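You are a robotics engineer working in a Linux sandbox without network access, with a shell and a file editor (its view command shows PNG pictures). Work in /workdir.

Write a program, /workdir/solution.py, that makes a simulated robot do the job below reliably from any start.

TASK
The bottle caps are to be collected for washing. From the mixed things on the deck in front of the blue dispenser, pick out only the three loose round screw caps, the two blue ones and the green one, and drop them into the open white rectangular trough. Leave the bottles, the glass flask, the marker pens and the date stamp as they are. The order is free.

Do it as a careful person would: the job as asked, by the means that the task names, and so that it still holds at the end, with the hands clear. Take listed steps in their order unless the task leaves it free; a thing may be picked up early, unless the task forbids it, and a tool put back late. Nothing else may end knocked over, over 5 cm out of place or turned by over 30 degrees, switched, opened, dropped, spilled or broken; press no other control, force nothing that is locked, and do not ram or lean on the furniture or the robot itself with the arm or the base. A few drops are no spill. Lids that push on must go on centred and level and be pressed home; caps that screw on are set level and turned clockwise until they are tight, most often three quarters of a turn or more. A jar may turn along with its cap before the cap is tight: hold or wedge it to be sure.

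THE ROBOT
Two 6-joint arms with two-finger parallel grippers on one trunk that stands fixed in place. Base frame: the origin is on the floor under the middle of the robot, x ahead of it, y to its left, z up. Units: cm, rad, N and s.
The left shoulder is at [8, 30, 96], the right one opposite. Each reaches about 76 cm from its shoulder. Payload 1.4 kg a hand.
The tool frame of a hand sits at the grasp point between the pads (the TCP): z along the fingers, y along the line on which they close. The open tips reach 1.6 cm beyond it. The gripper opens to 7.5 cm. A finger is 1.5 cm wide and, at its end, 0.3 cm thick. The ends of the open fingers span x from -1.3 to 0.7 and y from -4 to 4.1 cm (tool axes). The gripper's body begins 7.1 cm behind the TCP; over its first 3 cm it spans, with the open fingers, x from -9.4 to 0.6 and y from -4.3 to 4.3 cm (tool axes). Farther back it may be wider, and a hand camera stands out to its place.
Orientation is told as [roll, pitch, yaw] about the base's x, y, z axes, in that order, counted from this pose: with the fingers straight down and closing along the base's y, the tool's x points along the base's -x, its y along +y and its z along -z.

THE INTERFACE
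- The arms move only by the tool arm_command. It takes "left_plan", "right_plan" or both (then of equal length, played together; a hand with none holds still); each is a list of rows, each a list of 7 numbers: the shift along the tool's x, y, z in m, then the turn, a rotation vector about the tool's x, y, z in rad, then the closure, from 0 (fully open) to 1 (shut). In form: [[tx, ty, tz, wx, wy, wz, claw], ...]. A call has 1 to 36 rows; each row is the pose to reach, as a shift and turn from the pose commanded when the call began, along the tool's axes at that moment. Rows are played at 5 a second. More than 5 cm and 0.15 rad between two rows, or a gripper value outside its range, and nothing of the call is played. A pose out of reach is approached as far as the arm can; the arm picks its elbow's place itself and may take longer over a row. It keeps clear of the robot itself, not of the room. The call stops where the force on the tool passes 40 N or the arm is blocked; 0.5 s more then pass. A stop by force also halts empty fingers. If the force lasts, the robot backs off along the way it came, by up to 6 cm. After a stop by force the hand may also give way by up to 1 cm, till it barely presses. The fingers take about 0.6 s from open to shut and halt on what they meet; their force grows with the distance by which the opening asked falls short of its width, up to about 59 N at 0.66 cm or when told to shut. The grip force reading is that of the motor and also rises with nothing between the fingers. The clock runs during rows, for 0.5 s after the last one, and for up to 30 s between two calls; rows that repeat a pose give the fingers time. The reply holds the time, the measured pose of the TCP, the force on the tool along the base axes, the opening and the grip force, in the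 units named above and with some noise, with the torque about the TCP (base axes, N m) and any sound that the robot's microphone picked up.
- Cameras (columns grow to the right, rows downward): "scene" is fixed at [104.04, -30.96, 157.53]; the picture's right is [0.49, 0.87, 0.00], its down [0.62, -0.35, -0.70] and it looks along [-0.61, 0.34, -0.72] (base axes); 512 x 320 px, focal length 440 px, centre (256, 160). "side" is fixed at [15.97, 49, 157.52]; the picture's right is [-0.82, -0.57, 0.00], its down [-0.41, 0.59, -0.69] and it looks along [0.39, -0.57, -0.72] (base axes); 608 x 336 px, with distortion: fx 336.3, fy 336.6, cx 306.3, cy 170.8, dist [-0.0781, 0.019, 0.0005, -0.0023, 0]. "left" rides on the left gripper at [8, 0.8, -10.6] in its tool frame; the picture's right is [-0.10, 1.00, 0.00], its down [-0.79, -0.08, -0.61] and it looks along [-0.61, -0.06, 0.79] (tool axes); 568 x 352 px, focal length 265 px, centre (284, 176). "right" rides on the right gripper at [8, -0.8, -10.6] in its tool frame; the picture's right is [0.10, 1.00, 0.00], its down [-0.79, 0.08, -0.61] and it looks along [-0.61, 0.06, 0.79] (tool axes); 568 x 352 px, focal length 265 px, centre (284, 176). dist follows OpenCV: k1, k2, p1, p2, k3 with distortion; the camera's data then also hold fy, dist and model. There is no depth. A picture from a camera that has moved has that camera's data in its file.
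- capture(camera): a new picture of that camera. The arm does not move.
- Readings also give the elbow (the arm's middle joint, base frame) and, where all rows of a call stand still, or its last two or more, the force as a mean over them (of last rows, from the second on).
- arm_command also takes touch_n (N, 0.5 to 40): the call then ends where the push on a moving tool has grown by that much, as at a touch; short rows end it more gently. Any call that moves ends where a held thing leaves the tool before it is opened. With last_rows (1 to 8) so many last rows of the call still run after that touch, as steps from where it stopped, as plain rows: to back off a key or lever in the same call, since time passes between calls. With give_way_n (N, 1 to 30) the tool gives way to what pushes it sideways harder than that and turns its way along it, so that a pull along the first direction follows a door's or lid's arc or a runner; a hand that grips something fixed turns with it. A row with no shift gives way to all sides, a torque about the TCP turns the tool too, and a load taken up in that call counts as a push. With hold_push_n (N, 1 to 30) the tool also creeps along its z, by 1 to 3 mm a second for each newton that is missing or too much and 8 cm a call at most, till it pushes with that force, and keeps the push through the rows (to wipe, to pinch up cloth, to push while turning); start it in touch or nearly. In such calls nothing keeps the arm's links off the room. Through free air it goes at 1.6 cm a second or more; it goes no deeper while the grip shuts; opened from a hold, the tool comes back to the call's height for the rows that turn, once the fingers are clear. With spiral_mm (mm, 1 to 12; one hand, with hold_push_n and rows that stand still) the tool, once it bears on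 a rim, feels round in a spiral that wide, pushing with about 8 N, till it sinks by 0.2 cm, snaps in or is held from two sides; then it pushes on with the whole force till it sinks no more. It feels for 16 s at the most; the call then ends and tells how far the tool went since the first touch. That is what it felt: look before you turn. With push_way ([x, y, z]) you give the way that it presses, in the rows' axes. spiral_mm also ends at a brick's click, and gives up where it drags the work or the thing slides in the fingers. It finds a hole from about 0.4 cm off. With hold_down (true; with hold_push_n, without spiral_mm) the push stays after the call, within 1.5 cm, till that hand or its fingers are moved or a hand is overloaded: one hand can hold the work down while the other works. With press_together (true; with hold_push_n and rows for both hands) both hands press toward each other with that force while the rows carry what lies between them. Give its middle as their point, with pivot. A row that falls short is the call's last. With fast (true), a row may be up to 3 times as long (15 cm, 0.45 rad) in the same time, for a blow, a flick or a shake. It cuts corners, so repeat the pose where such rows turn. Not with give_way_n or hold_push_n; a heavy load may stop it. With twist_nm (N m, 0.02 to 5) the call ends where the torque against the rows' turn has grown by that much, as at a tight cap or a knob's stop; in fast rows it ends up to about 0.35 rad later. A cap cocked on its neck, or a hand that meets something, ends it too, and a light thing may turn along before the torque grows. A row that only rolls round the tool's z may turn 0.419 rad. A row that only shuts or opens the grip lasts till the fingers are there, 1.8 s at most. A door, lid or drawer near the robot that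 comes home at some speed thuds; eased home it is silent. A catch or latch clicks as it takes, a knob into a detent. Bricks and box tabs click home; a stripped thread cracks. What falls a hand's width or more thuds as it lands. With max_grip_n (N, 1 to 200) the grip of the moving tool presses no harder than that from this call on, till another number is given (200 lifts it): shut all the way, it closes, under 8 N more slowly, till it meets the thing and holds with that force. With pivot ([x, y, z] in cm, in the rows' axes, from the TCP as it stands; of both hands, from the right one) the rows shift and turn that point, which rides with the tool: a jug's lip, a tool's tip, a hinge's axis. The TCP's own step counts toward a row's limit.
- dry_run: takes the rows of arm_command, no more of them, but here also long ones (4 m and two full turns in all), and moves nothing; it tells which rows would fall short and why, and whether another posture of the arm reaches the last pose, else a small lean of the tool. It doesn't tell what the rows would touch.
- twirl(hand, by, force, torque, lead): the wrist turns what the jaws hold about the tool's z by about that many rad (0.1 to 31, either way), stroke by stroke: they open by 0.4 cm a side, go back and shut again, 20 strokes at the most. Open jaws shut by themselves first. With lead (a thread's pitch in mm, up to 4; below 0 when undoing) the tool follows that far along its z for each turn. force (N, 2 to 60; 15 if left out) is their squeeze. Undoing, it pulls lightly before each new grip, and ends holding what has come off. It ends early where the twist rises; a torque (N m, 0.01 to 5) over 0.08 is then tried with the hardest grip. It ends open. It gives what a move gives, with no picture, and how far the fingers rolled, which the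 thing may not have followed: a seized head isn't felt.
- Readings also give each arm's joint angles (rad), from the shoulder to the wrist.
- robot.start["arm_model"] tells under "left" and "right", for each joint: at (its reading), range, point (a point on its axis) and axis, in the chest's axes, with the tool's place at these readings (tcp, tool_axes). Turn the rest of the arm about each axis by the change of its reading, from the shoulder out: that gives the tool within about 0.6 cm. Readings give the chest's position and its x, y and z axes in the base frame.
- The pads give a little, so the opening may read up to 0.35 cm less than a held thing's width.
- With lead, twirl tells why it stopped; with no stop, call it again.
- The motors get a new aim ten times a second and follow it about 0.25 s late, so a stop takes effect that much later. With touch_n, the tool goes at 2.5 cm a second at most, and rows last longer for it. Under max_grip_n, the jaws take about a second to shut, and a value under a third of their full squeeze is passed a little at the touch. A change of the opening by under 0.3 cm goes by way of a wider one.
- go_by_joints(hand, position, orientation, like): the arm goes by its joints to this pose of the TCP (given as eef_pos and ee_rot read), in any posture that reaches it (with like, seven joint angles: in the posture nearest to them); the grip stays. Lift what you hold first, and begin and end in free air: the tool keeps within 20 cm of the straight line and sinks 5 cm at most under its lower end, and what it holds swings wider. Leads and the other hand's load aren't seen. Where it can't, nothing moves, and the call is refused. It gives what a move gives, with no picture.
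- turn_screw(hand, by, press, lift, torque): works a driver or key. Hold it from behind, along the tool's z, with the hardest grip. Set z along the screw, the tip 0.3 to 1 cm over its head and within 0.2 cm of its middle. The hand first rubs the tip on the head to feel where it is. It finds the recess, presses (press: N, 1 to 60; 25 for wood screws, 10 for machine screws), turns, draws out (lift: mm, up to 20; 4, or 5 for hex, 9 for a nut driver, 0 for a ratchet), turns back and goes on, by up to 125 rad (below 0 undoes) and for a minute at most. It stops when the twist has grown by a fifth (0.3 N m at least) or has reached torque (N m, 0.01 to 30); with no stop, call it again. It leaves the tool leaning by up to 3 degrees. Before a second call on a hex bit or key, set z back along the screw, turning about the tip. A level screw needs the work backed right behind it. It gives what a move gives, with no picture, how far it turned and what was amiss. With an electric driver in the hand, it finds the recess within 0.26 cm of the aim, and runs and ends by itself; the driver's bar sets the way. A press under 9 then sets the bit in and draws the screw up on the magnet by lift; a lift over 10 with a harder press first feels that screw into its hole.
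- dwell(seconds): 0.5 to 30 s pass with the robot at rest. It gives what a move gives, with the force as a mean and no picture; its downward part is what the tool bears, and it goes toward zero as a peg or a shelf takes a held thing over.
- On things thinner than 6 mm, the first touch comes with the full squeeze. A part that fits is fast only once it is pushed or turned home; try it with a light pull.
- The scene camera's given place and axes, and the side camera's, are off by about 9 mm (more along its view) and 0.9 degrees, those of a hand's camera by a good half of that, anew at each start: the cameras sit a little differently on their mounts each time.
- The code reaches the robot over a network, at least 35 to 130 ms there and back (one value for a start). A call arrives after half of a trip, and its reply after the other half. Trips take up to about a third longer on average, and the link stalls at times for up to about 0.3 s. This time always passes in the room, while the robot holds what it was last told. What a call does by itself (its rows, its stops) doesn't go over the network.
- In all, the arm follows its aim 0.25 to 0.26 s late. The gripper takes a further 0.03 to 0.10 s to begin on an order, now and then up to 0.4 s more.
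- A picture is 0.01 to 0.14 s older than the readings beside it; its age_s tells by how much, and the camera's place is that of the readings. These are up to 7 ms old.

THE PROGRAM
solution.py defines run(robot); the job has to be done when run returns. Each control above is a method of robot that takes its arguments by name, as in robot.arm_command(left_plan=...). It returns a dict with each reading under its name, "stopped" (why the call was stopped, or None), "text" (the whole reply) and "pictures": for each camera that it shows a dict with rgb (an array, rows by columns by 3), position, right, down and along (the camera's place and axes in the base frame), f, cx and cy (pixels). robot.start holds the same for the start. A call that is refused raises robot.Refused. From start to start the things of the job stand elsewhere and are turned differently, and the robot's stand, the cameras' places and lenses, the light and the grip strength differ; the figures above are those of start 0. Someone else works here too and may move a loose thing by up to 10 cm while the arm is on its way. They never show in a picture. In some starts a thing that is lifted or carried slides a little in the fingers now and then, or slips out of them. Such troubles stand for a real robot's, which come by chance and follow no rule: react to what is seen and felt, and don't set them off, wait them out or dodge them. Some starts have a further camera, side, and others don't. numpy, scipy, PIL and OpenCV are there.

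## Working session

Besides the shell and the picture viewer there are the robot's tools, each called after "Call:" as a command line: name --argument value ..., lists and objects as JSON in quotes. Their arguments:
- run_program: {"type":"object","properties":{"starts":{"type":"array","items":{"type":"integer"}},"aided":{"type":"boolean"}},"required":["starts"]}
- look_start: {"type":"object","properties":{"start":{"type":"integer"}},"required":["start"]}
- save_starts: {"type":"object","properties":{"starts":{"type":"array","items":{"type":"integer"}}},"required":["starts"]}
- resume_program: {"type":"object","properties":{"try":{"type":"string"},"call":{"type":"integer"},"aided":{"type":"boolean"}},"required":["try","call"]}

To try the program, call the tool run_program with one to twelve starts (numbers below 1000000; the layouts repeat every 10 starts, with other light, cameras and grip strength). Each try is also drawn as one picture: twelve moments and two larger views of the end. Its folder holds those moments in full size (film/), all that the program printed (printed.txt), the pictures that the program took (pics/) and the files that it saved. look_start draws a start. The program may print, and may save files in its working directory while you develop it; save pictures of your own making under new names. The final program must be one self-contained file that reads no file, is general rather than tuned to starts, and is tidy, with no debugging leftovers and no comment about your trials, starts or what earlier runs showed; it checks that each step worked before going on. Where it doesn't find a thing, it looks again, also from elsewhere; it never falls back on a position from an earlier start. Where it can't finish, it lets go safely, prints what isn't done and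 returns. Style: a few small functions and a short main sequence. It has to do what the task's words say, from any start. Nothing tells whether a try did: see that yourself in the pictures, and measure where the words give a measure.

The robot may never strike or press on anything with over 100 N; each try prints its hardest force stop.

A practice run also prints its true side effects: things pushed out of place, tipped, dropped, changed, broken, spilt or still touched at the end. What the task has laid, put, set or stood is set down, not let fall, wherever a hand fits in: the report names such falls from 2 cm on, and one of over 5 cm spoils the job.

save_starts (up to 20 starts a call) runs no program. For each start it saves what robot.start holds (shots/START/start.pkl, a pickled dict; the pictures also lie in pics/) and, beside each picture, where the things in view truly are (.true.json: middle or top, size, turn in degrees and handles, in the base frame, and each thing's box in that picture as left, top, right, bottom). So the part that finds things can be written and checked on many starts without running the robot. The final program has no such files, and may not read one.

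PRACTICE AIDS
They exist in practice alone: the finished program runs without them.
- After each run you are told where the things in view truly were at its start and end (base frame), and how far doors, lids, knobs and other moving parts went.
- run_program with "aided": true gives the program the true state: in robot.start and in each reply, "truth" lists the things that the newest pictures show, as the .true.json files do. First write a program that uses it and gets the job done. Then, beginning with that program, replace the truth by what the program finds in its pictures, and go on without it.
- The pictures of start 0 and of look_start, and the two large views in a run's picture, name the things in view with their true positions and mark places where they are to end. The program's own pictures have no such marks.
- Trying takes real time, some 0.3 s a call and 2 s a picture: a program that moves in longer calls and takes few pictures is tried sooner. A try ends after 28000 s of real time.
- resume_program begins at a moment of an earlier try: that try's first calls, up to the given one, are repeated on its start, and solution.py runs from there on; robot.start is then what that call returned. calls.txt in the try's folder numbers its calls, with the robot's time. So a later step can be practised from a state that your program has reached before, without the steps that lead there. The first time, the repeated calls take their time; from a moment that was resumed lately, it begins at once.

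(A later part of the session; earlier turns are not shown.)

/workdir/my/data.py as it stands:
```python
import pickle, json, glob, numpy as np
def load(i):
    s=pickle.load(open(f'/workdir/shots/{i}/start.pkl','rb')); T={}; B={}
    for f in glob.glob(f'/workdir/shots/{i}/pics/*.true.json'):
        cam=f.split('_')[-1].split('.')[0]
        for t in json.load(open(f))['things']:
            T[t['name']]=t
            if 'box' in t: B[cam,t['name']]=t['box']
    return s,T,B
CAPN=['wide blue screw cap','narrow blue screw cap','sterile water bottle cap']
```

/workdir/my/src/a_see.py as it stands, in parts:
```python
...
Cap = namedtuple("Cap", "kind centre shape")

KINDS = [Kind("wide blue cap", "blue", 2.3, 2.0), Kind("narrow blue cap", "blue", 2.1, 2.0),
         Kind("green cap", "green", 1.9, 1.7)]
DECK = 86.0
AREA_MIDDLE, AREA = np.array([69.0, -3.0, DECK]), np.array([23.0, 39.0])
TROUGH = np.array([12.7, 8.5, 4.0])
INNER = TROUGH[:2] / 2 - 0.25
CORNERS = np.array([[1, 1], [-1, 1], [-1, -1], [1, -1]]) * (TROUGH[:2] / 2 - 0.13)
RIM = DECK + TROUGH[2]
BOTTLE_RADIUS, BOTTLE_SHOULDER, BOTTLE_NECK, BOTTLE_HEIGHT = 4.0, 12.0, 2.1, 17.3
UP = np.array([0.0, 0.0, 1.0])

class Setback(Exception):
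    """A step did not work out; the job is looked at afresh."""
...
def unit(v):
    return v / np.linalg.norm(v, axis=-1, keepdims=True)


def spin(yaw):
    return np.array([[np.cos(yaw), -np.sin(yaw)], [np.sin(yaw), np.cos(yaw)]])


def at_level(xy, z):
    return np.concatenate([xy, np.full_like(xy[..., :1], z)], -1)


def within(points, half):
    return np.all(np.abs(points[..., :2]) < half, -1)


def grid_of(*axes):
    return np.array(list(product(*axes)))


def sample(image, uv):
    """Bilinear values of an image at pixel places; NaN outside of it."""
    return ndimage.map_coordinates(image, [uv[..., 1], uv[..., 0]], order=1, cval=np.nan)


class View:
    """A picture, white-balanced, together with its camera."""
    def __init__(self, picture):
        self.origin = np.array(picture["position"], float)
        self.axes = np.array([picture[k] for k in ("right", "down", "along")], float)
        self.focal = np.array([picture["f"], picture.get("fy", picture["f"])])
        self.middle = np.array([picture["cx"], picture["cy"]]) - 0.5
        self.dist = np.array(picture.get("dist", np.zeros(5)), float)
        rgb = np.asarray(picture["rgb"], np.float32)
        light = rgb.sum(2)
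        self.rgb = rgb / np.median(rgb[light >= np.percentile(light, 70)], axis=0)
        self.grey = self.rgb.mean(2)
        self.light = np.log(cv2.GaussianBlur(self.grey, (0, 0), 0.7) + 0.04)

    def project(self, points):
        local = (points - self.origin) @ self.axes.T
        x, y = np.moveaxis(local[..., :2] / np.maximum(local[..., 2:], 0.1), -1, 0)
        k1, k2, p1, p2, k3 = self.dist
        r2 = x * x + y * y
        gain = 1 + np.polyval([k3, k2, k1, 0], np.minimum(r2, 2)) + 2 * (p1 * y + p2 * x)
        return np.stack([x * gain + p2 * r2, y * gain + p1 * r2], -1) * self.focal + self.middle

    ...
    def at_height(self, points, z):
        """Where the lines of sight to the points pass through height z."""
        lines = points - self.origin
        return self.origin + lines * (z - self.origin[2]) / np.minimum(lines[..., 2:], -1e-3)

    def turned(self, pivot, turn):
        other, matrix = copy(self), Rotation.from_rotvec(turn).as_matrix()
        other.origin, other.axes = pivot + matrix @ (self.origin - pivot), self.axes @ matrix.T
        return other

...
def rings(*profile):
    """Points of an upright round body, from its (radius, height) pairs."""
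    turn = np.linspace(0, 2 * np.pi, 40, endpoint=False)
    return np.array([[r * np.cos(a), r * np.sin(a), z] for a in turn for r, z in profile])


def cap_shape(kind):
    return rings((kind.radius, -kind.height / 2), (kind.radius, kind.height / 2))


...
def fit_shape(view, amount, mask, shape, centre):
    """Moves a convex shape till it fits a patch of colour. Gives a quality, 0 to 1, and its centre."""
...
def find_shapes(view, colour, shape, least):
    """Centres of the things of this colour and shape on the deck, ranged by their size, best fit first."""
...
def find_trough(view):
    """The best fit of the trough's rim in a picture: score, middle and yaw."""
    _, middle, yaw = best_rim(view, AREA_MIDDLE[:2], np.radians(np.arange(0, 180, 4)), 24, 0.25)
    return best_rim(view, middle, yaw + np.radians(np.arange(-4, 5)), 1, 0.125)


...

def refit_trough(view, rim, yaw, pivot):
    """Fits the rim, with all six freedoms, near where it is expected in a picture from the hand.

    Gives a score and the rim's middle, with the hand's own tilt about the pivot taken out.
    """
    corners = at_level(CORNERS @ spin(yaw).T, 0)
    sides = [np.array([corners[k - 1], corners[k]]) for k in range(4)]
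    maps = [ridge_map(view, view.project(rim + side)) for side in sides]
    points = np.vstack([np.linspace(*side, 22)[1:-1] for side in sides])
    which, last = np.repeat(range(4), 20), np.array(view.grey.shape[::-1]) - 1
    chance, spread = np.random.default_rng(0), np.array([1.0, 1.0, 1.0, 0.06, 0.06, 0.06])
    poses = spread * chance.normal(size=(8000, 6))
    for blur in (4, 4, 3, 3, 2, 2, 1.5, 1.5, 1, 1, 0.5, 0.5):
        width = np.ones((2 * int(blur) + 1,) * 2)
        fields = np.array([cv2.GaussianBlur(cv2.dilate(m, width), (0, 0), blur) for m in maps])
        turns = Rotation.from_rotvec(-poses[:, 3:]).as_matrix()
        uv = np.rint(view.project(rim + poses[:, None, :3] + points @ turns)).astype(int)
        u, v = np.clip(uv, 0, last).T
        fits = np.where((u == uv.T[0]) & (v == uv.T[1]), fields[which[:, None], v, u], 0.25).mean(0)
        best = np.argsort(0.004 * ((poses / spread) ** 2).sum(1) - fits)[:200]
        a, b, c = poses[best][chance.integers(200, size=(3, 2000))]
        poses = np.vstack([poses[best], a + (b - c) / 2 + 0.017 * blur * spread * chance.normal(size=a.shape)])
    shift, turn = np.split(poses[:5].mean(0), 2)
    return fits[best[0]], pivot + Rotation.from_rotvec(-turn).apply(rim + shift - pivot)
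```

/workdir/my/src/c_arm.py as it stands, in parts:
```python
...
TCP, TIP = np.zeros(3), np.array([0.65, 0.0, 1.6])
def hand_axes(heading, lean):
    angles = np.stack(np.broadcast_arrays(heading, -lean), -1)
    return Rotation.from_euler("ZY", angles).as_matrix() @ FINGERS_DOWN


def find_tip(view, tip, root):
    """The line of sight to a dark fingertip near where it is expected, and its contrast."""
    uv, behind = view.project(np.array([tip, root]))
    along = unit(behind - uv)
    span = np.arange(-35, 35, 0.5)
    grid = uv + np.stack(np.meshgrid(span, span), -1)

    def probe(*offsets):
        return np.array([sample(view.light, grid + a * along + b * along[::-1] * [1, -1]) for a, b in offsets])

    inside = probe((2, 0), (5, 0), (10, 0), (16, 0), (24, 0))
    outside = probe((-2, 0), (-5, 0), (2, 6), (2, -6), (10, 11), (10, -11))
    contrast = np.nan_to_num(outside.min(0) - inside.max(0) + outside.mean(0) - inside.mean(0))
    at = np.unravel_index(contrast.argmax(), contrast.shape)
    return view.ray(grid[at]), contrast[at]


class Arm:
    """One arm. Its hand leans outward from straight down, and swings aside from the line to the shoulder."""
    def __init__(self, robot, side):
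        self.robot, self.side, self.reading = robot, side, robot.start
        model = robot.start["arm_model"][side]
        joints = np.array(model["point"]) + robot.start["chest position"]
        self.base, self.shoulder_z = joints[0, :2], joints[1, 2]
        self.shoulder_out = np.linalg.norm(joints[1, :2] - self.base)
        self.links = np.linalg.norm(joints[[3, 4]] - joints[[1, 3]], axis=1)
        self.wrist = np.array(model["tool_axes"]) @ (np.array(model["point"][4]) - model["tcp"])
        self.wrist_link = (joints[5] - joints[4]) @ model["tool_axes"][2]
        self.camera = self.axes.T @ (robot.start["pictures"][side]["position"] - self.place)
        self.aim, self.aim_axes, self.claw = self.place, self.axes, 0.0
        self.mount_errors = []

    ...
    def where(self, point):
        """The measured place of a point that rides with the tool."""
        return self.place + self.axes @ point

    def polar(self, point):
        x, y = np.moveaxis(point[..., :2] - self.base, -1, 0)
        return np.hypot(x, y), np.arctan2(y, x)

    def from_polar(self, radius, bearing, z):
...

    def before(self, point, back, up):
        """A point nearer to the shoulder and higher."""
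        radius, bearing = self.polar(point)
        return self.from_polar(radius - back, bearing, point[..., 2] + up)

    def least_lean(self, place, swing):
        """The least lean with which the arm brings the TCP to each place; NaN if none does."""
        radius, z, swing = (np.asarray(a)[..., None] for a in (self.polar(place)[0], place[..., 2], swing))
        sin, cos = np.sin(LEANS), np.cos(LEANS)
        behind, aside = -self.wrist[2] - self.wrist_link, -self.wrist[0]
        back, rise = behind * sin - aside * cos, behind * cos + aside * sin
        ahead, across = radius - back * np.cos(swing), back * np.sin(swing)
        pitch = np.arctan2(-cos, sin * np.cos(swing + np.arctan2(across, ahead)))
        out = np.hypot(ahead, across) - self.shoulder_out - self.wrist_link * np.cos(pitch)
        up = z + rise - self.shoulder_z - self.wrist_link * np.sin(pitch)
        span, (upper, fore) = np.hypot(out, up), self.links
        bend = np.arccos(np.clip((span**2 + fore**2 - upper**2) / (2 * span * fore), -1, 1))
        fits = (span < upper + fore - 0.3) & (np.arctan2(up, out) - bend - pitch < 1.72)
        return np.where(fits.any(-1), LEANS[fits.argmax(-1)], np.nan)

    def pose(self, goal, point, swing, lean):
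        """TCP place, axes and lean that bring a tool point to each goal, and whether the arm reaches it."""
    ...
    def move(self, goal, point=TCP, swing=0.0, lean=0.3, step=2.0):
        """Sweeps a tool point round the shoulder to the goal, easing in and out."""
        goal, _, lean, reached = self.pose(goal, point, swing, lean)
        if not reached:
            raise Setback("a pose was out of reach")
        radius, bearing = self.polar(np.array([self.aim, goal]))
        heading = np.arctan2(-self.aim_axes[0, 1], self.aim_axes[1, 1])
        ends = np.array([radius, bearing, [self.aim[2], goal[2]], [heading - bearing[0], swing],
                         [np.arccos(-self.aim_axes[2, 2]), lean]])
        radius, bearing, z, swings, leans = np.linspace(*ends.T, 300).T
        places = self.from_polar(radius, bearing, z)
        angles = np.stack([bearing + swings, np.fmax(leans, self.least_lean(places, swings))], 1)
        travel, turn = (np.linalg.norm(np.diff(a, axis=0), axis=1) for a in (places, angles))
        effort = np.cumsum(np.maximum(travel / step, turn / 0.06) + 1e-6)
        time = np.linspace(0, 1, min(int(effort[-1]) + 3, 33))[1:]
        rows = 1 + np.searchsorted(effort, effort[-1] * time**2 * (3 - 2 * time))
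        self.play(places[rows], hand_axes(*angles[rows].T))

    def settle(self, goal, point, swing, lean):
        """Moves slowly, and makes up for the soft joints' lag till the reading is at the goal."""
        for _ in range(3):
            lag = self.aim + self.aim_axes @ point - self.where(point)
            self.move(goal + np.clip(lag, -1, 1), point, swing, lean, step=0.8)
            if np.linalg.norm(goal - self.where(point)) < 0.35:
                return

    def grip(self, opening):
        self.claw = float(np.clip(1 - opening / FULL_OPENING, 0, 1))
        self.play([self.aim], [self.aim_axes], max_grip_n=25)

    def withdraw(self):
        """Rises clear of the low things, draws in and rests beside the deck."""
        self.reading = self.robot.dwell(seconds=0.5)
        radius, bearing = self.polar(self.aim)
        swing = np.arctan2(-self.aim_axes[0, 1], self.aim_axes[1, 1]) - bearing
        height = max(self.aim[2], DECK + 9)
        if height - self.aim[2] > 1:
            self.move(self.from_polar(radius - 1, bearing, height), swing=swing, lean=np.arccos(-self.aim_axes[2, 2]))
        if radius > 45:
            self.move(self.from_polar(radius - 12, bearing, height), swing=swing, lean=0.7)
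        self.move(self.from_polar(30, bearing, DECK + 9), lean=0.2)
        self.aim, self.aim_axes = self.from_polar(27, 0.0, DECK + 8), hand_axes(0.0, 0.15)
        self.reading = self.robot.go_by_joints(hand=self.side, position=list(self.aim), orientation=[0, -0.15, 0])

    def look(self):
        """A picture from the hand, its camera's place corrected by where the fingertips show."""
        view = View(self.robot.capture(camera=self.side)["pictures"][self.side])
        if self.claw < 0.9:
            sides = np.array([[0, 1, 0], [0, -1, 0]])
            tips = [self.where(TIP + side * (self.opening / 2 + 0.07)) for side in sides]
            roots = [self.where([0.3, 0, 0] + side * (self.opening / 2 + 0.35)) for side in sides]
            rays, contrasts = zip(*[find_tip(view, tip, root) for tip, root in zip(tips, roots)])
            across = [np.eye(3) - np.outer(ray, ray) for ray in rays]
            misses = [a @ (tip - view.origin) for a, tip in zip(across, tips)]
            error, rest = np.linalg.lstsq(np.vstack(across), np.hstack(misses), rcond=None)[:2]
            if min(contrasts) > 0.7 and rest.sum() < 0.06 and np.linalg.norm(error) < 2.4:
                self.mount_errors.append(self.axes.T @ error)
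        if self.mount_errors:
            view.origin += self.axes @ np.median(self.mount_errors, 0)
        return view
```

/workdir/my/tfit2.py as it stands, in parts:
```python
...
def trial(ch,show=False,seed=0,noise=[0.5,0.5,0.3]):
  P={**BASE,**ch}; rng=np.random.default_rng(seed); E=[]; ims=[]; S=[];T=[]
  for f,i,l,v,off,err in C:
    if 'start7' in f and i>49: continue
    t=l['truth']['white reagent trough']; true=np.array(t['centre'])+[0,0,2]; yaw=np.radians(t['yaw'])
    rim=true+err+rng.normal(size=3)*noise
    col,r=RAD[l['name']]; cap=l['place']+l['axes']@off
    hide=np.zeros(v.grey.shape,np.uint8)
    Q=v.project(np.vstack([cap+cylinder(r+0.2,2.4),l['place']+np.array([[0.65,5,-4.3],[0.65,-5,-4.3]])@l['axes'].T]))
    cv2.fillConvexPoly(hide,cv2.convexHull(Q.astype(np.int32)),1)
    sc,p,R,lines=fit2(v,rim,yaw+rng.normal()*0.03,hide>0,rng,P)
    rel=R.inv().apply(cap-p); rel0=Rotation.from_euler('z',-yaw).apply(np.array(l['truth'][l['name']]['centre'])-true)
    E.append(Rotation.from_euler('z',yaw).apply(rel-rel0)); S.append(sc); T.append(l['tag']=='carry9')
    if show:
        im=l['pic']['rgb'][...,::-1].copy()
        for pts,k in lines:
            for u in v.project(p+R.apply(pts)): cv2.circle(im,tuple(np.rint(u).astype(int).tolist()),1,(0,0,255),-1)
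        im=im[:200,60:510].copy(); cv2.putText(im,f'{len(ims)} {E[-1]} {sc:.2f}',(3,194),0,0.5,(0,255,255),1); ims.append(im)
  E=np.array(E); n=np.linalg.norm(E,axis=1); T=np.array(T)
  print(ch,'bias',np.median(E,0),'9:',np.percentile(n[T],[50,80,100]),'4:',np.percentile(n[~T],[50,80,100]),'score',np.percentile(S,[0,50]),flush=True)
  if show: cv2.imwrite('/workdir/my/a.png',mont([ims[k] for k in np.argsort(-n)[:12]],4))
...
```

```bash
cd /workdir && cat > my/src/b_scene.py <<'EOF'


class Scene:
    """What the pictures show, in the frame of the first camera that sees the trough.

    shift leads from this frame to that of an arm's readings; it is measured at each cap.
    """

    FLOOR = grid_of(np.arange(-5.75, 6, 0.5), np.arange(-3.75, 4, 0.5))

    def __init__(self, earlier=None):
        self.shift = earlier.shift if earlier else np.zeros(3)
        self.bottle = earlier.bottle if earlier else None
        self.rim, self.yaw = None, 0.0
        self.offsets, self.areas, self.sightings = {}, {}, []
        self.filled = np.zeros(len(self.FLOOR), bool)

    def local(self, points):
        return (points[..., :2] - self.rim[:2]) @ spin(self.yaw)

    def over(self, spots, z):
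        return at_level(self.rim[:2] + spots @ spin(self.yaw).T, z)

    def add(self, camera, views):
        """Takes in whichever of a camera's views fits the trough best."""
        (score, middle, yaw), view = max(((find_trough(v), v) for v in views), key=lambda fit: fit[0][0])
        if self.rim is None and score > 0.5:
            self.rim, self.yaw = at_level(middle, RIM), yaw
        if self.rim is None:
            return
        offset = self.rim - at_level(middle, RIM)
        if score > 0.45 and np.linalg.norm(offset) < 7 and abs(np.sin(yaw - self.yaw)) < 0.2:
            self.offsets[camera] = offset
            view.origin = view.origin + offset
            self.note_contents(camera, view)
            self.note_bottle(view)
            self.sightings += self.new_caps(view)

    def note_contents(self, camera, view):
        floor = self.over(self.FLOOR, DECK + 1.4)
        in_sight = within(self.local(view.at_height(floor, RIM)), INNER)
        for colour in ("blue", "green"):
            filled = in_sight & (sample(view.colour(colour)[1], view.project(floor)) > 0.5)
            self.areas[camera, colour] = filled.sum() / 4
            self.filled |= filled

    def note_bottle(self, view):
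        half = BOTTLE_HEIGHT / 2
        shape = rings((BOTTLE_RADIUS, -half), (BOTTLE_RADIUS, BOTTLE_SHOULDER - half), (BOTTLE_NECK, half))
        for centre in find_shapes(view, "blue", shape, 0.5 if self.bottle is not None else 0.3)[:1]:
            self.bottle = view.at_height(centre, DECK + half)

    def new_caps(self, view):
        """Colour, centre and apparent radius of the caps outside the trough that weren't seen so far."""
        found = []
        for kind in KINDS[1:]:
            for seen in find_shapes(view, kind.colour, cap_shape(kind), 0.6):
                centre = view.at_height(seen, DECK + kind.height / 2)
                radius = kind.radius * np.linalg.norm(centre - view.origin) / np.linalg.norm(seen - view.origin)
                known = any(np.linalg.norm(centre - other) < 2 for _, other, _ in self.sightings)
                if not known and not within(self.local(centre), TROUGH[:2] / 2 + 1.1):
                    found.append((kind.colour, centre, radius))
        return found

    def caps(self, wanted):
        """The loose caps; two of one colour are told apart by their size."""
        caps = []
        for colour in ("blue", "green"):
            kinds = [kind for kind in KINDS if kind.colour == colour]
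            seen = [sighting for sighting in self.sightings if sighting[0] == colour][:len(kinds)]
            if len(seen) == 1:
                kinds.sort(key=lambda kind: (kind not in wanted, abs(kind.radius - 1.03 * seen[0][2])))
            seen.sort(key=lambda sighting: -sighting[2])
            caps += [Cap(kind, centre, cap_shape(kind)) for kind, (_, centre, _) in zip(kinds, seen)]
        return caps

    def gained(self, earlier, colour):
        """Whether the trough holds clearly more of this colour than it did."""
        keys = [key for key in self.areas if key in earlier.areas and key[1] == colour]
        return any(self.areas[key] - earlier.areas[key] > 3 for key in keys)

    def obstacles(self, apart_from):
        """Upright bodies that the hand must miss, as rows of: one end, other end, radius, top."""
        corners = self.over(CORNERS, RIM)[:, :2]
        rows = [[*corners[k - 1], *corners[k], 0.15, RIM] for k in range(4)]
        posts = [(centre, radius + 0.1, DECK + 2) for _, centre, radius in self.sightings if centre is not apart_from]
        if self.bottle is not None:
            posts += [(self.bottle, BOTTLE_RADIUS, DECK + BOTTLE_SHOULDER + 1),
                      (self.bottle, BOTTLE_NECK + 0.4, DECK + BOTTLE_HEIGHT)]
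        return np.array(rows + [[*centre[:2], *centre[:2], radius, top] for centre, radius, top in posts])

    def fresh_views(self, robot):
        for camera in set(FIXED_CAMERAS) & set(self.offsets):
            view = View(robot.capture(camera=camera)["pictures"][camera])
            view.origin = view.origin + self.offsets[camera]
            yield view

    def follow_trough(self, view):
        """Whether the trough has been moved; if so, takes over its new place."""
        score, middle, yaw = find_trough(view)
        turn = (yaw - self.yaw + np.pi / 2) % np.pi - np.pi / 2
        moved = score > 0.6 and (np.linalg.norm(middle - self.rim[:2]) > 1.2 or abs(turn) > 0.15)
        if moved:
            self.rim, self.yaw = at_level(middle, RIM), self.yaw + turn
        return moved
EOF
sed -i 's/^UP = np.array/FIXED_CAMERAS = ("scene", "side")\nUP = np.array/' my/src/a_see.py
python3 - <<'EOF'
s=open('/workdir/my/src/c_arm.py').read()
old=s[s.index("    def withdraw"):]
new='''    def withdraw(self):
        """Rises clear of the low things, draws in and rests beside the deck."""
        radius, bearing, z, swing, lean = self.posture()
        height = max(z, DECK + 9)
        if height - z > 1:
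            self.move(self.from_polar(radius - 0.5, bearing, height), swing=swing, lean=lean)
        if radius > 48:
            self.move(self.aim - 12 * heading_of(bearing + swing), swing=swing, lean=min(lean, 0.8))
        self.move(self.from_polar(30, self.posture()[1], DECK + 9), lean=0.2)
        rest = self.from_polar(27, 0.0, DECK + 8)
        self.reading = self.robot.go_by_joints(hand=self.side, position=list(rest), orientation=[0, -0.15, 0])
        self.aim, self.aim_axes = rest, hand_axes(0.0, 0.15)

    def look(self, calibrate=False):
        """A picture from the hand, its camera's place corrected by where the fingertips have shown."""
        view = View(self.robot.capture(camera=self.side)["pictures"][self.side])
        if calibrate:
            self.note_fingertips(view)
        if self.mount_errors:
            view.origin += self.axes @ np.median(self.mount_errors, 0)
        return view

    def note_fingertips(self, view):
        sides = np.array([[0, 1, 0], [0, -1, 0]])
        tips = [self.where(TIP + side * (self.opening / 2 + 0.07)) for side in sides]
        roots = [self.where([0.3, 0, 0] + side * (self.opening / 2 + 0.35)) for side in sides]
        rays, contrasts = zip(*[find_tip(view, tip, root) for tip, root in zip(tips, roots)])
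        across = [np.eye(3) - np.outer(ray, ray) for ray in rays]
        misses = [a @ (tip - view.origin) for a, tip in zip(across, tips)]
        error, rest = np.linalg.lstsq(np.vstack(across), np.hstack(misses), rcond=None)[:2]
        if min(contrasts) > 0.9 and rest.sum() < 0.06 and np.linalg.norm(error) < 2.4:
            self.mount_errors.append(self.axes.T @ error)
'''
s=s.replace(old,new)
s=s.replace('''def find_tip(''','''def heading_of(angle):
    return at_level(np.stack([np.cos(angle), np.sin(angle)], -1), 0)


def find_tip(''')
s=s.replace('''    def least_lean(''','''    def posture(self):
        """Radius, bearing, height, swing and lean as last commanded."""
        radius, bearing = self.polar(self.aim)
        heading = np.arctan2(-self.aim_axes[0, 1], self.aim_axes[1, 1])
        return radius, bearing, self.aim[2], heading - bearing, np.arccos(min(-self.aim_axes[2, 2], 1))

    def least_lean(''')
s=s.replace('''        radius, bearing = self.polar(np.array([self.aim, goal]))
        heading = np.arctan2(-self.aim_axes[0, 1], self.aim_axes[1, 1])
        ends = np.array([radius, bearing, [self.aim[2], goal[2]], [heading - bearing[0], swing],
                         [np.arccos(-self.aim_axes[2, 2]), lean]])
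        radius, bearing, z, swings, leans = np.linspace(*ends.T, 300).T
''','''        end = (*self.polar(goal), goal[2], swing, lean)
        radius, bearing, z, swings, leans = np.linspace(self.posture(), end, 300).T
''')
s=s.replace('''    def before(self, point, back, up):
        """A point nearer to the shoulder and higher."""
        radius, bearing = self.polar(point)
        return self.from_polar(radius - back, bearing, point[..., 2] + up)
''','''    def before(self, goal, swing, back, up):
        """A point on the hand's way in to a goal."""
        return goal - back * heading_of(self.polar(goal)[1] + swing) + up * UP
''')
open('/workdir/my/src/c_arm.py','w').write(s)
EOF
cat > my/src/d_plan.py <<'EOF'


# ---------------------------------------------------------------- planning

APPROACH = ((10, 7.5), (5, 4.5), (2, 2.3), (0, 0))
PLAY, TIP_HEIGHT = 1.8, 0.4
CARRY, ABOVE_RIM = RIM + 4.3, RIM + 3
RELAY_COST = 4.0


def hand_hull(arm, opening):
    """Points on the fingers, the gripper's body and the camera, in the tool's axes."""
    depths = [-1.6, 0, 2, 4.3, 5.7]
    points = []
    for depth in np.linspace(-1.6, 5.7, 14):
        edge = np.interp(depth, depths, [-0.4, -2, -4, -9.4, -9.4])
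        thickness = np.interp(depth, depths, [0.3, 0.8, 1.5, 2.5, 2.5])
        across = np.outer([1, -1], [opening / 2, opening / 2 + thickness]).ravel()
        points.append(grid_of(np.linspace(0.65, edge, 3), across, [-depth]))
    points.append(grid_of([0.6, -4.4, -9.4], [-4.3, 0, 4.3], [-7.1, -10]))
    points.append(np.linspace([0.6, 0, -10], arm.camera, 6))
    points.append(arm.camera + 1.4 * unit(grid_of([-1, 1], [-1, 0, 1], [-1, 0, 1])))
    return np.vstack(points)


def clearance(arm, scene, cap, opening, goals, point, swing, lean):
    """The gap round the hand with a tool point at each goal, and the lean that this takes."""
    place, axes, lean, reached = arm.pose(goals + scene.shift, point, swing, lean)
    hull = hand_hull(arm, opening)
    points = place[:, None] + hull @ axes.transpose(0, 2, 1) - scene.shift
    gap = points[:, hull[:, 2] < -5, 2].min(1) - DECK
    for row in scene.obstacles(cap.centre):
        line, offset = row[2:4] - row[:2], points[..., :2] - row[:2]
        nearest = np.clip(offset @ line / (line @ line + 1e-9), 0, 1)[..., None] * line
        beside, above = np.linalg.norm(offset - nearest, axis=-1) - row[4], points[..., 2] - row[5]
        distance = np.hypot(beside.clip(0), above.clip(0)) + np.maximum(beside, above).clip(None, 0)
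        gap = np.minimum(gap, distance.min(1))
    return np.where(reached, gap, -10), lean


def tip_goal(cap, centre):
    return centre + (TIP_HEIGHT - cap.shape[:, 2].max()) * UP


def grasp_gaps(arm, scene, cap, centres, swing, lean):
    goals, opening = tip_goal(cap, centres), 2 * cap.kind.radius + PLAY
    gaps, leans = zip(*[clearance(arm, scene, cap, opening, arm.before(goals, swing, back, up), TIP, swing, lean)
                        for back, up in APPROACH])
    return np.min(gaps, 0), leans[-1]


def plan_grasp(arm, scene, cap):
    """Cost, clearance, swing and lean of the best way in to a cap."""
    swings, leans = grid_of(np.linspace(-0.6, 0.6, 13), np.linspace(0.3, 0.8, 6)).T
    gaps, leans = grasp_gaps(arm, scene, cap, np.tile(cap.centre, (len(swings), 1)), swings, leans)
    costs = 3 * (1.2 - gaps).clip(0) + 2 * np.abs(swings) + 2 * np.abs(leans - 0.8)
    best = costs.argmin()
    return costs[best] + 0.01 * arm.polar(cap.centre)[0], gaps[best], swings[best], leans[best]


def plan_drop(arm, scene, cap, held=TIP, lean=0.8):
    """Cost and place of the best release: low, level, on bare floor, and leaving room for the others."""
    room = INNER - cap.kind.radius - 0.55
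    options = grid_of(np.linspace(-1, 1, 11), np.linspace(-1, 1, 5), np.arange(DECK + 2, ABOVE_RIM, 0.5))
    spots, heights = options[:, :2] * room, options[:, 2]
    goals = scene.over(spots, 0) + heights[:, None] * UP
    gaps, leans = clearance(arm, scene, cap, 2 * cap.kind.radius + 1, goals, held, 0.0, lean)
    footprint = np.linalg.norm(spots[:, None] - Scene.FLOOR, axis=-1) < cap.kind.radius
    overlap = (footprint & scene.filled).sum(1) / footprint.sum(1)
    costs = 0.8 * (heights - DECK) + 6 * (leans - lean) + 12 * overlap - np.abs(spots) @ [0.6, 0.3]
    costs[(gaps < 0.6) | ((overlap > 0.08) & (heights < RIM))] = np.inf
    return costs.min(), goals[costs.argmin()]


def plan_rest(arms, scene, cap):
    """A free place on the deck where both arms can get at a cap."""
    centres = at_level(grid_of(np.arange(57.0, 68), np.arange(-20.0, 21)), cap.centre[2])
    gaps = np.min([grasp_gaps(arm, scene, cap, centres, 0.0, 0.6)[0] for arm in arms], 0)
    reach = np.max([arm.polar(centres + scene.shift)[0] for arm in arms], 0)
    taken = [scene.rim] * 2 + [centre for _, centre, _ in scene.sightings if centre is not cap.centre]
    free = np.linalg.norm(centres[:, None, :2] - np.array(taken)[:, :2], axis=-1).min(1).clip(None, 6)
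    free[within(scene.local(centres), TROUGH[:2] / 2 + 3)] = 0
    return centres[np.argmax(gaps.clip(None, 2) + free - 0.5 * np.abs(reach - 63))]


def choose(arms, scene, caps, failures):
    """The cap that is easiest to collect now, and the arm for it."""
    options = []
    for cap in caps:
        drops = [plan_drop(arm, scene, cap)[0] for arm in arms]
        for arm, drop in zip(arms, drops):
            cost = plan_grasp(arm, scene, cap)[0] + min(drop, min(drops) + RELAY_COST, 30)
            options.append((cost + 2 * failures.count((cap.kind, arm)) - 4 * cap.kind.radius, cap, arm))
    return min(options, key=lambda option: option[0])[1:]
EOF
cat > my/src/e_job.py <<'EOF'


# ---------------------------------------------------------------- the job

def look_out(arm):
    """Views of the deck from the raised hand, for several guesses at the hand's true tilt."""
    arm.move(arm.from_polar(46, arm.polar(AREA_MIDDLE)[1], DECK + 20), lean=0.6)
    view = arm.look()
    views = [view.turned(arm.place, tilt * arm.axes[:, 1]) for tilt in np.radians([-4, -2, 0, 2, 4, 6, 8])]
    arm.withdraw()
    return views


def survey(robot, earlier):
    scene = Scene(earlier)
    for camera in FIXED_CAMERAS:
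        if camera in robot.start["pictures"]:
            scene.add(camera, [View(robot.capture(camera=camera)["pictures"][camera])])
    return scene


def sight_cap(arm, cap, expected, tolerance):
    """The cap's centre as the hand's camera sees it; it has to be near where it is expected."""
    view = arm.look(calibrate=True)
    quality, centre = fit_shape(view, *view.colour(cap.kind.colour), cap.shape, expected)
    found = [centre] if quality > 0.4 else []
    if quality < 0.7:
        found = find_shapes(view, cap.kind.colour, cap.shape, max(quality, 0.4)) + found
    for centre in found:
        if np.linalg.norm(centre - expected) < tolerance:
            return centre
    raise Setback(f"the {cap.kind.name} is not where it was")


def approach(robot, arm, scene, cap):
    """Brings the hand before a cap, measures the scene's shift and makes sure that nothing has moved."""
    _, _, swing, lean = plan_grasp(arm, scene, cap)
    hover = arm.before(tip_goal(cap, cap.centre) + scene.shift * [1, 1, 0], swing, *APPROACH[0])
    arm.grip(2 * cap.kind.radius + PLAY)
    arm.move(arm.from_polar(38, arm.polar(hover)[1], hover[2] + 2), lean=0.4)
    arm.move(hover, TIP, swing, min(lean, 0.8))
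    centre = sight_cap(arm, cap, cap.centre + scene.shift, 6)
    if any(scene.follow_trough(view) or scene.new_caps(view) for view in scene.fresh_views(robot)):
        raise Setback("something has been moved")
    scene.shift = centre - cap.centre


def pick_up(arm, scene, cap):
    """Steers the fingers round a cap by sight, grips and lifts it. Gives its place in the tool, and the lean."""
    _, gap, swing, lean = plan_grasp(arm, scene, cap)
    if gap < -0.7:
        raise Setback(f"the {arm.side} hand can't get at the {cap.kind.name}")
    centre = cap.centre + scene.shift
    for back, up in APPROACH[1:] + APPROACH[-1:] * 5:
        arm.steer(arm.before(tip_goal(cap, centre), swing, back, up), TIP, swing, lean)
        centre = sight_cap(arm, cap, centre, 2)
        miss = tip_goal(cap, centre) - arm.where(TIP)
        miss = np.abs([*(miss[:2] @ spin(arm.polar(centre)[1] + swing)), miss[2]]) / [0.3, 0.5, 0.25]
        if miss.max() < 1:
            break
    if miss.max() > 2:
        raise Setback(f"the fingers did not come round the {cap.kind.name}")
    scene.shift = centre - cap.centre
    held, lean = arm.axes.T @ (centre - arm.place) * [1, 0, 1], arm.posture()[4]
    arm.grip(0)
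    if arm.opening < 2 * cap.kind.radius - 0.3:
        arm.grip(2 * cap.kind.radius + PLAY)
        raise Setback(f"the {cap.kind.name} was not gripped across its middle")
    for back, up in ((0.5, 2.5), (5, CARRY - cap.centre[2])):
        arm.move(arm.before(centre, swing, back, up), held, swing, lean, step=1.2)
    return held, lean


def sight_trough(robot, arm, scene, held, lean):
    """Carries the cap up to the trough and measures the scene's shift there."""
    for _ in range(3):
        rims = [scene.rim + scene.shift]
        for back in (9, 5):
            arm.move(arm.before(rims[0], 0.0, back, CARRY - RIM), held, lean=min(lean, 0.8), step=1.5)
            score, rim = refit_trough(arm.look(), rims[0], scene.yaw, arm.where(held))
            rims.append(rim if score > 0.35 else rims[0])
        if not any(scene.follow_trough(view) for view in scene.fresh_views(robot)):
            scene.shift = np.median(rims, 0) - scene.rim
            return
    raise Setback("the trough keeps moving")


def put_down(arm, scene, cap, goal, held, lean):
    """Lowers the held cap from above to the goal and lets go of it."""
    goal = goal + scene.shift
    arm.move(at_level(goal[:2], ABOVE_RIM + scene.shift[2] + 0.5), held, lean=lean, step=1.2)
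    arm.settle(at_level(goal[:2], ABOVE_RIM + scene.shift[2]), held, 0.0, lean)
    arm.settle(goal, held, 0.0, lean)
    arm.grip(2 * cap.kind.radius + 0.9)


def collect(robot, arms, arm, scene, cap):
    """Takes a cap to the trough, or else to a place on the deck that both arms reach."""
    approach(robot, arm, scene, cap)
    held, lean = pick_up(arm, scene, cap)
    costs = {other: plan_drop(other, scene, cap, held, lean)[0] for other in arms}
    try:
        if costs[arm] < min(costs.values()) + RELAY_COST:
            sight_trough(robot, arm, scene, held, lean)
            cost, goal = plan_drop(arm, scene, cap, held, lean)
            if np.isfinite(cost):
                return put_down(arm, scene, cap, goal, held, lean)
    except Setback:
        if arm.opening < 1:
            raise
    put_down(arm, scene, cap, plan_rest(arms, scene, cap) + 0.2 * UP, held, lean)


def run(robot):
    arms = [Arm(robot, side) for side in ("left", "right")]
    for arm in arms:
        arm.withdraw()
    wanted, failures = list(KINDS), []
    scene = survey(robot, None)
    for _ in range(12):
        for arm in arms:
            if scene.rim is None or scene.bottle is None or len(scene.sightings) < len(wanted):
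                scene.add(arm.side, look_out(arm))
        caps = scene.caps(wanted)
        wanted += [cap.kind for cap in caps if cap.kind not in wanted]
        if not caps:
            break
        cap, arm = choose(arms, scene, caps, failures)
        try:
            collect(robot, arms, arm, scene, cap)
        except Setback as setback:
            print(f"Trying again: {setback}")
            failures.append((cap.kind, arm))
        arm.withdraw()
        scene, earlier = survey(robot, scene), scene
        if scene.gained(earlier, cap.kind.colour):
            wanted.remove(cap.kind)
    if wanted:
        print("Not done. Not in the trough:", ", ".join(kind.name for kind in wanted))
    else:
        print("All three caps lie in the trough.")
EOF
python3 - <<'EOF'
s=open('/workdir/my/src/c_arm.py').read()
old=s[s.index("    def settle"):s.index("    def grip")]
new='''    def steer(self, goal, point, swing, lean):
        """Moves slowly, aiming past the goal by as much as the soft joints lag now."""
        lag = self.aim + self.aim_axes @ point - self.where(point)
        self.move(goal + np.clip(lag, -1, 1), point, swing, lean, step=0.8)

    def settle(self, goal, point, swing, lean):
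        for _ in range(3):
            self.steer(goal, point, swing, lean)
            if np.linalg.norm(goal - self.where(point)) < 0.35:
                return

'''
open('/workdir/my/src/c_arm.py','w').write(s.replace(old,new))
EOF
cat > my/src/z_dev.py <<'EOF'


# ================= development harness =================
import pickle, functools, traceback, time as _time
_OUT=open('dev.txt','w'); LOG=[]; T={}; NOW=[0]
def say(*a): print('%6.1f'%NOW[0],*a,file=_OUT,flush=True)
def _fmt(r):
    if isinstance(r,Cap): return f'{r.kind.name}@{r.centre}'
    if isinstance(r,Arm): return r.side
    if isinstance(r,(tuple,list)): return '('+', '.join(map(_fmt,r))+')'
    if isinstance(r,(float,np.floating)): return '%.2f'%r
    return str(r)
SHORT={'wide blue screw cap':'W','narrow blue screw cap':'N','sterile water bottle cap':'G'}
NAME={'wide blue cap':'wide blue screw cap','narrow blue cap':'narrow blue screw cap','green cap':'sterile water bottle cap'}
def local(n):
    t=T['white reagent trough']; c=np.array(T[n]['centre'])
    return np.append((c[:2]-t['centre'][:2])@spin(np.radians(t['yaw'])),c[2])
class Spy:
    def __init__(s,robot): s.r=robot; s.start=robot.start; s.Refused=robot.Refused; s.note(robot.start)
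    def note(s,r):
        NOW[0]=r.get('t',NOW[0])
        for t in r.get('truth',[]):
            o=T.get(t['name'])
            if o and t['name']!=HELD[0] and 'centre' in t and (np.linalg.norm(np.subtract(t['centre'],o['centre']))>0.35): say('      MOVED',t['name'],o['centre'],t['centre'],o.get('yaw'),t.get('yaw'),t.get('tilt'))
            T[t['name']]=t
    def __getattr__(s,n):
        def f(**k):
            if n=='capture' and NOSIDE and k['camera']=='side': raise s.Refused('no side')
            r=getattr(s.r,n)(**k); s.note(r)
            if n=='capture': LOG.append(dict(tag=TAG[0],t=NOW[0],cam=k['camera'],pic=r['pictures'][k['camera']],truth=dict(T),fresh=[t['name'] for t in r.get('truth',[])]))
            elif r.get('stopped'): say('      STOPPED',r['stopped'])
            if n!='capture' and any(w in r['text'] for w in('thud','sound','heard')): say('      SOUND',[l for l in r['text'].split('\n') if any(w in l for w in('thud','sound','heard'))])
            return r
        return f
TAG=['']; HELD=[None]; DEPTH=[0]
def trace(name,after=None,show=True):
    f=globals()[name]
    def g(*a,**k):
        old=TAG[0]; TAG[0]=name; t0=_time.process_time()
        try: r=f(*a,**k)
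        except Setback as e: say(name,'SETBACK',e); raise
        finally: TAG[0]=old
        extra=after(r,*a,**k) if after else ''
        if show and extra is not None: say(name,_fmt(r) if show is True else '',extra)
        return r
    globals()[name]=g
def _sight(r,arm,cap,*a):
    LOG[-1].update(place=arm.place,axes=arm.axes,opening=arm.opening,side=arm.side)
    cam=np.array(LOG[-1]['pic']['position'])-arm.where(arm.camera)
    return f"err {r-T[NAME[cap.kind.name]]['centre'] if T else ''} tipmiss {tip_goal(cap,r)-arm.where(TIP)} lean {np.degrees(arm.posture()[4]):.0f} swing {np.degrees(arm.posture()[3]):.0f} mount {np.median(arm.mount_errors,0) if arm.mount_errors else None} n{len(arm.mount_errors)} drift {np.linalg.norm(cam):.2f}"
trace('sight_cap',_sight,show=1)
trace('choose',lambda r,arms,scene,caps,f:f"| caps {_fmt(caps)} grasp {_fmt(plan_grasp(r[1],scene,r[0]))} drops {_fmt([plan_drop(a,scene,r[0])[0] for a in arms])}")
def _pick(r,arm,scene,cap): HELD[0]=NAME[cap.kind.name]; return f'w {arm.opening} shift {scene.shift}'
trace('pick_up',_pick)
def _refit(r,view,rim,yaw,pivot):
    if not T: return f'{r[0]:.2f} {r[1]-rim}'
    true=pivot-T[HELD[0]]['centre']+T['white reagent trough']['centre']+2*UP
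    return f'{r[0]:.2f} prior err {rim-true} fit err {r[1]-true} tilt {T[HELD[0]]["tilt"]}'
trace('refit_trough',_refit,show=1)
trace('plan_rest'); trace('look_out',show=1); trace('approach',show=False); trace('sight_trough',show=False)
def _survey(r,robot,e):
    HELD[0]=None
    return f"offs {r.offsets} areas {list(r.areas.values())} bottle {r.bottle} sight {[(c,p[:2],round(float(q),2)) for c,p,q in r.sightings]}"+(f"\n         TRUE trough {T['white reagent trough']['centre']} {T['white reagent trough']['yaw']} "+' '.join(f"{s}{local(n)}/{T[n]['tilt']}" for n,s in SHORT.items()) if T else '')
trace('survey',_survey,show=1)
_put=put_down
def put_down(arm,scene,cap,goal,held,lean):
    g=arm.grip
    def grip(o):
        if T:
            TAG[0]='release'; arm.look(); say('release',f'goal {scene.local(goal)} {goal[2]:.1f} r {arm.polar(goal+scene.shift)[0]:.1f} miss {arm.where(held)-goal-scene.shift} lean {np.degrees(arm.posture()[4]):.0f} true local {local(HELD[0])} tilt {T[HELD[0]]["tilt"]} err {np.array(T[HELD[0]]["centre"])-T["white reagent trough"]["centre"]-(goal-scene.rim+2*UP)} w {arm.opening}')
        g(o)
    arm.grip=grip
    try: _put(arm,scene,cap,goal,held,lean)
    except Setback as e: say('put_down SETBACK',e); raise
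    finally: del arm.grip
_run=run
def run(robot):
    np.set_printoptions(precision=2,suppress=True,linewidth=250)
    if NOSIDE: robot.start['pictures'].pop('side',None)
    try: _run(Spy(robot))
    except BaseException: say(traceback.format_exc()); raise
    finally:
        if T:
            ok=all(within(local(n),INNER) and T[n]['centre'][2]<RIM for n in SHORT)
            print('RESULT','ok' if ok else 'FAIL',' '.join(f"{s}{local(n)}/{T[n]['tilt']}" for n,s in SHORT.items()))
        pickle.dump(LOG,open('log.pkl','wb'))
EOF
cat > my/build.sh <<'EOF'
#!/bin/bash
# usage: build.sh [dev [noside]]
cd /workdir/my/src
cat a_see.py b_scene.py c_arm.py d_plan.py e_job.py > ../final.py
if [ "$1" = dev ]; then (cat ../final.py; echo "NOSIDE=${2:-0}"; cat z_dev.py) > /workdir/solution.py; else cp ../final.py /workdir/solution.py; fi
wc -l ../final.py
EOF
chmod +x my/build.sh; my/build.sh dev
cat > my/z.py <<'EOF'
from final import *
from data import load
import time
np.set_printoptions(precision=2,suppress=True,linewidth=200)
class R:
    def capture(s,camera): return s.start
for i in range(10):
    r=R(); r.start,T,B=load(i); arms=[Arm(r,s) for s in('left','right')]
    t0=time.time(); sc=survey(r,None); t1=time.time()
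    caps=sc.caps(KINDS); sc.shift=np.array(T['wide blue screw cap']['centre'])-caps[0].centre
    cap,arm=choose(arms,sc,caps,[]); t2=time.time()
    print(i,'shift',sc.shift,cap.kind.name,arm.side,'%.1f %.1f'%(t1-t0,t2-t1),'rest',plan_rest(arms,sc,caps[0]))
    for c in caps: print('    ',c.kind.name[:6],*[(a.side[0],np.array(plan_grasp(a,sc,c)),round(float(plan_drop(a,sc,c)[0]),1),np.r_[sc.local(plan_drop(a,sc,c)[1]),plan_drop(a,sc,c)[1][2]]) for a in arms])
EOF
python3 my/z.py | sed 's/array//g'
```

```text
774 ../final.py
0 shift [ 0.16 -0.35  0.  ] narrow blue cap right 2.2 1.2 rest [57. -8. 87.]
     wide b ('l', ([0.6 , 2.24, 0.  , 0.8 ]), 2.3, ([ 1.3 ,  0.57, 89.  ])) ('r', ([3.77, 0.27, 0.  , 0.94]), 1.0, ([ 1.95, -0.58, 88.5 ]))
     narrow ('l', ([0.58, 2.24, 0.  , 0.8 ]), 1.7, ([ 2.07,  1.35, 89.5 ])) ('r', ([0.6 , 2.25, 0.  , 0.8 ]), 0.9, ([ 2.07, -0.68, 88.5 ]))
     green  ('l', ([ 35.28, -10.  ,   0.  ,   1.25]), 1.9, ([ 3.65,  1.55, 91.  ])) ('r', ([0.63, 2.25, 0.  , 0.8 ]), 0.8, ([ 2.19, -0.78, 88.5 ]))
1 shift [0.46 1.47 0.  ] narrow blue cap right 1.9 0.9 rest [57. -8. 87.]
     wide b ('l', ([0.6 , 2.26, 0.  , 0.8 ]), 2.4, ([-3.25,  1.15, 90.5 ])) ('r', ([3.73, 0.28, 0.  , 0.94]), 1.3, ([-3.25, -0.  , 90.  ]))
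     narrow ('l', ([0.59, 2.26, 0.  , 0.8 ]), 2.2, ([-3.45,  1.35, 90.5 ])) ('r', ([0.58, 2.27, 0.  , 0.8 ]), 0.7, ([-3.45, -0.  , 89.5 ]))
     green  ('l', ([ 35.29, -10.  ,   0.  ,   1.25]), 1.9, ([-3.65,  1.55, 90.5 ])) ('r', ([0.62, 1.94, 0.  , 0.8 ]), 0.2, ([-3.65, -0.  , 89.  ]))
2 shift [-1.25  1.12  0.  ] narrow blue cap right 1.9 0.9 rest [ 57. -10.  87.]
     wide b ('l', ([0.62, 2.29, 0.  , 0.8 ]), 2.0, ([ 3.25,  1.15, 90.5 ])) ('r', ([3.52, 0.36, 0.  , 0.94]), 1.0, ([-1.3 ,  1.15, 88.5 ]))
     narrow ('l', ([0.6 , 2.29, 0.  , 0.8 ]), 1.8, ([ 3.45,  1.35, 90.5 ])) ('r', ([0.6 , 2.33, 0.  , 0.8 ]), 1.0, ([ 2.07,  1.35, 89.  ]))
     green  ('l', ([ 35.29, -10.  ,   0.  ,   1.25]), 1.5, ([ 3.65,  1.55, 90.5 ])) ('r', ([0.64, 2.33, 0.  , 0.8 ]), 0.7, ([-2.19,  1.55, 89.  ]))
3 shift [0.85 0.58 0.  ] narrow blue cap right 1.7 1.0 rest [58. -5. 87.]
     wide b ('l', ([ 5.82, -0.53,  0.  ,  0.8 ]), 2.4, ([-3.25,  1.15, 90.5 ])) ('r', ([ 35.26, -10.  ,   0.  ,   1.25]), 2.3, ([-3.25, -0.  , 90.  ]))
     narrow ('l', ([0.6 , 2.23, 0.  , 0.8 ]), 2.1, ([-3.45,  1.35, 90.5 ])) ('r', ([0.65, 1.48, 0.  , 0.8 ]), 1.7, ([-3.45, -0.  , 89.5 ]))
     green  ('l', ([ 35.28, -10.  ,   0.  ,   1.25]), 1.9, ([-3.65,  1.55, 90.5 ])) ('r', ([0.89, 1.18, 0.  , 0.87]), 1.1, ([-3.65,  0.  , 89.  ]))
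4 shift [ 0.62 -0.04  0.  ] narrow blue cap right 1.2 0.7 rest [57.  6. 87.]
     wide b ('l', ([0.66, 2.31, 0.  , 0.8 ]), 4.3, ([ 3.25,  1.15, 91.  ])) ('r', ([ 6.74, -0.67,  0.  ,  1.01]), 1.5, ([-1.95,  1.15, 89.5 ]))
     narrow ('l', ([0.65, 2.31, 0.  , 0.8 ]), 4.0, ([ 3.45,  1.35, 91.  ])) ('r', ([0.61, 2.28, 0.  , 0.8 ]), 1.5, ([ 2.07, -1.35, 88.5 ]))
     green  ('l', ([ 35.34, -10.  ,   0.  ,   1.25]), 3.8, ([ 3.65,  1.55, 91.  ])) ('r', ([0.85, 1.16, 0.  , 0.83]), 1.4, ([ 2.19, -1.55, 88.5 ]))
5 shift [-3.13  0.05  0.  ] wide blue cap left 1.2 0.7 rest [ 57. -11.  87.]
     wide b ('l', ([0.62, 1.22, 0.  , 0.8 ]), 1.3, ([-3.25, -0.  , 90.  ])) ('r', ([ 9.78, -1.62,  0.  ,  1.08]), 1.7, ([-3.25,  0.58, 90.  ]))
     narrow ('l', ([0.59, 2.27, 0.  , 0.8 ]), 0.9, ([-3.45, -0.67, 90.  ])) ('r', ([0.65, 2.3 , 0.  , 0.8 ]), 1.5, ([-3.45,  0.68, 90.  ]))
     green  ('l', ([17.2 , -3.97,  0.  ,  1.25]), 0.8, ([-3.65, -0.78, 90.  ])) ('r', ([0.68, 2.3 , 0.  , 0.8 ]), 1.3, ([-3.65,  0.78, 90.  ]))
6 shift [0.31 0.63 0.  ] narrow blue cap right 1.3 0.7 rest [57. -7. 87.]
     wide b ('l', ([0.65, 2.3 , 0.  , 0.8 ]), 4.0, ([ 2.6 ,  1.15, 90.5 ])) ('r', ([12.38, -2.45,  0.  ,  1.14]), 2.2, ([-3.25,  1.15, 90.5 ]))
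     narrow ('l', ([0.63, 2.3 , 0.  , 0.8 ]), 3.8, ([-2.76,  1.35, 90.5 ])) ('r', ([0.64, 2.3 , 0.  , 0.8 ]), 1.9, ([-3.45,  1.35, 90.5 ]))
     green  ('l', ([ 35.32, -10.  ,   0.  ,   1.25]), 3.5, ([-2.92,  1.55, 90.5 ])) ('r', ([0.83, 1.29, 0.  , 0.87]), 1.6, ([-3.65,  1.55, 90.5 ]))
7 shift [-0.15 -1.55  0.  ] narrow blue cap right 1.7 0.7 rest [59.  6. 87.]
     wide b ('l', ([0.66, 2.25, 0.  , 0.8 ]), 4.1, ([-3.25,  1.15, 91.  ])) ('r', ([ 6.81, -0.69,  0.  ,  1.01]), 1.9, ([-3.25,  0.  , 90.  ]))
     narrow ('l', ([0.65, 2.25, 0.  , 0.8 ]), 3.8, ([-3.45,  1.35, 91.  ])) ('r', ([0.62, 2.24, 0.  , 0.8 ]), 1.3, ([-3.45,  0.  , 89.5 ]))
     green  ('l', ([ 35.34, -10.  ,   0.  ,   1.25]), 3.6, ([-3.65,  1.55, 91.  ])) ('r', ([0.68, 2.2 , 0.  , 0.8 ]), 1.1, ([-3.65,  0.  , 89.5 ]))
8 shift [ 0.55 -0.59  0.  ] narrow blue cap right 1.3 0.7 rest [57. -7. 87.]
     wide b ('l', ([0.59, 2.23, 0.  , 0.8 ]), 1.8, ([ 3.25,  1.15, 90.5 ])) ('r', ([3.83, 0.25, 0.  , 0.94]), 0.8, ([ 1.95,  0.58, 88.5 ]))
     narrow ('l', ([0.58, 2.23, 0.  , 0.8 ]), 1.6, ([ 3.45,  1.35, 90.5 ])) ('r', ([0.59, 2.24, 0.  , 0.8 ]), 0.7, ([ 2.07,  0.68, 88.5 ]))
     green  ('l', ([ 35.27, -10.  ,   0.  ,   1.25]), 1.4, ([ 3.65,  1.55, 90.5 ])) ('r', ([0.62, 2.24, 0.  , 0.8 ]), 0.6, ([ 2.19,  0.  , 88.  ]))
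9 shift [-2.58 -0.39  0.  ] wide blue cap right 1.3 0.7 rest [59.  8. 87.]
     wide b ('l', ([0.69, 1.19, 0.  , 0.8 ]), 2.8, ([-3.25,  1.15, 91.  ])) ('r', ([0.76, 1.78, 0.  , 0.83]), 1.3, ([-3.25, -0.  , 90.  ]))
     narrow ('l', ([0.63, 2.29, 0.  , 0.8 ]), 2.6, ([-3.45,  1.35, 91.  ])) ('r', ([0.59, 2.2 , 0.  , 0.8 ]), 0.7, ([-3.45,  0.  , 89.5 ]))
     green  ('l', ([ 35.33, -10.  ,   0.  ,   1.25]), 2.3, ([-3.65,  1.55, 91.  ])) ('r', ([0.65, 2.27, 0.  , 0.8 ]), 0.6, ([-3.65, -0.  , 89.5 ]))
```

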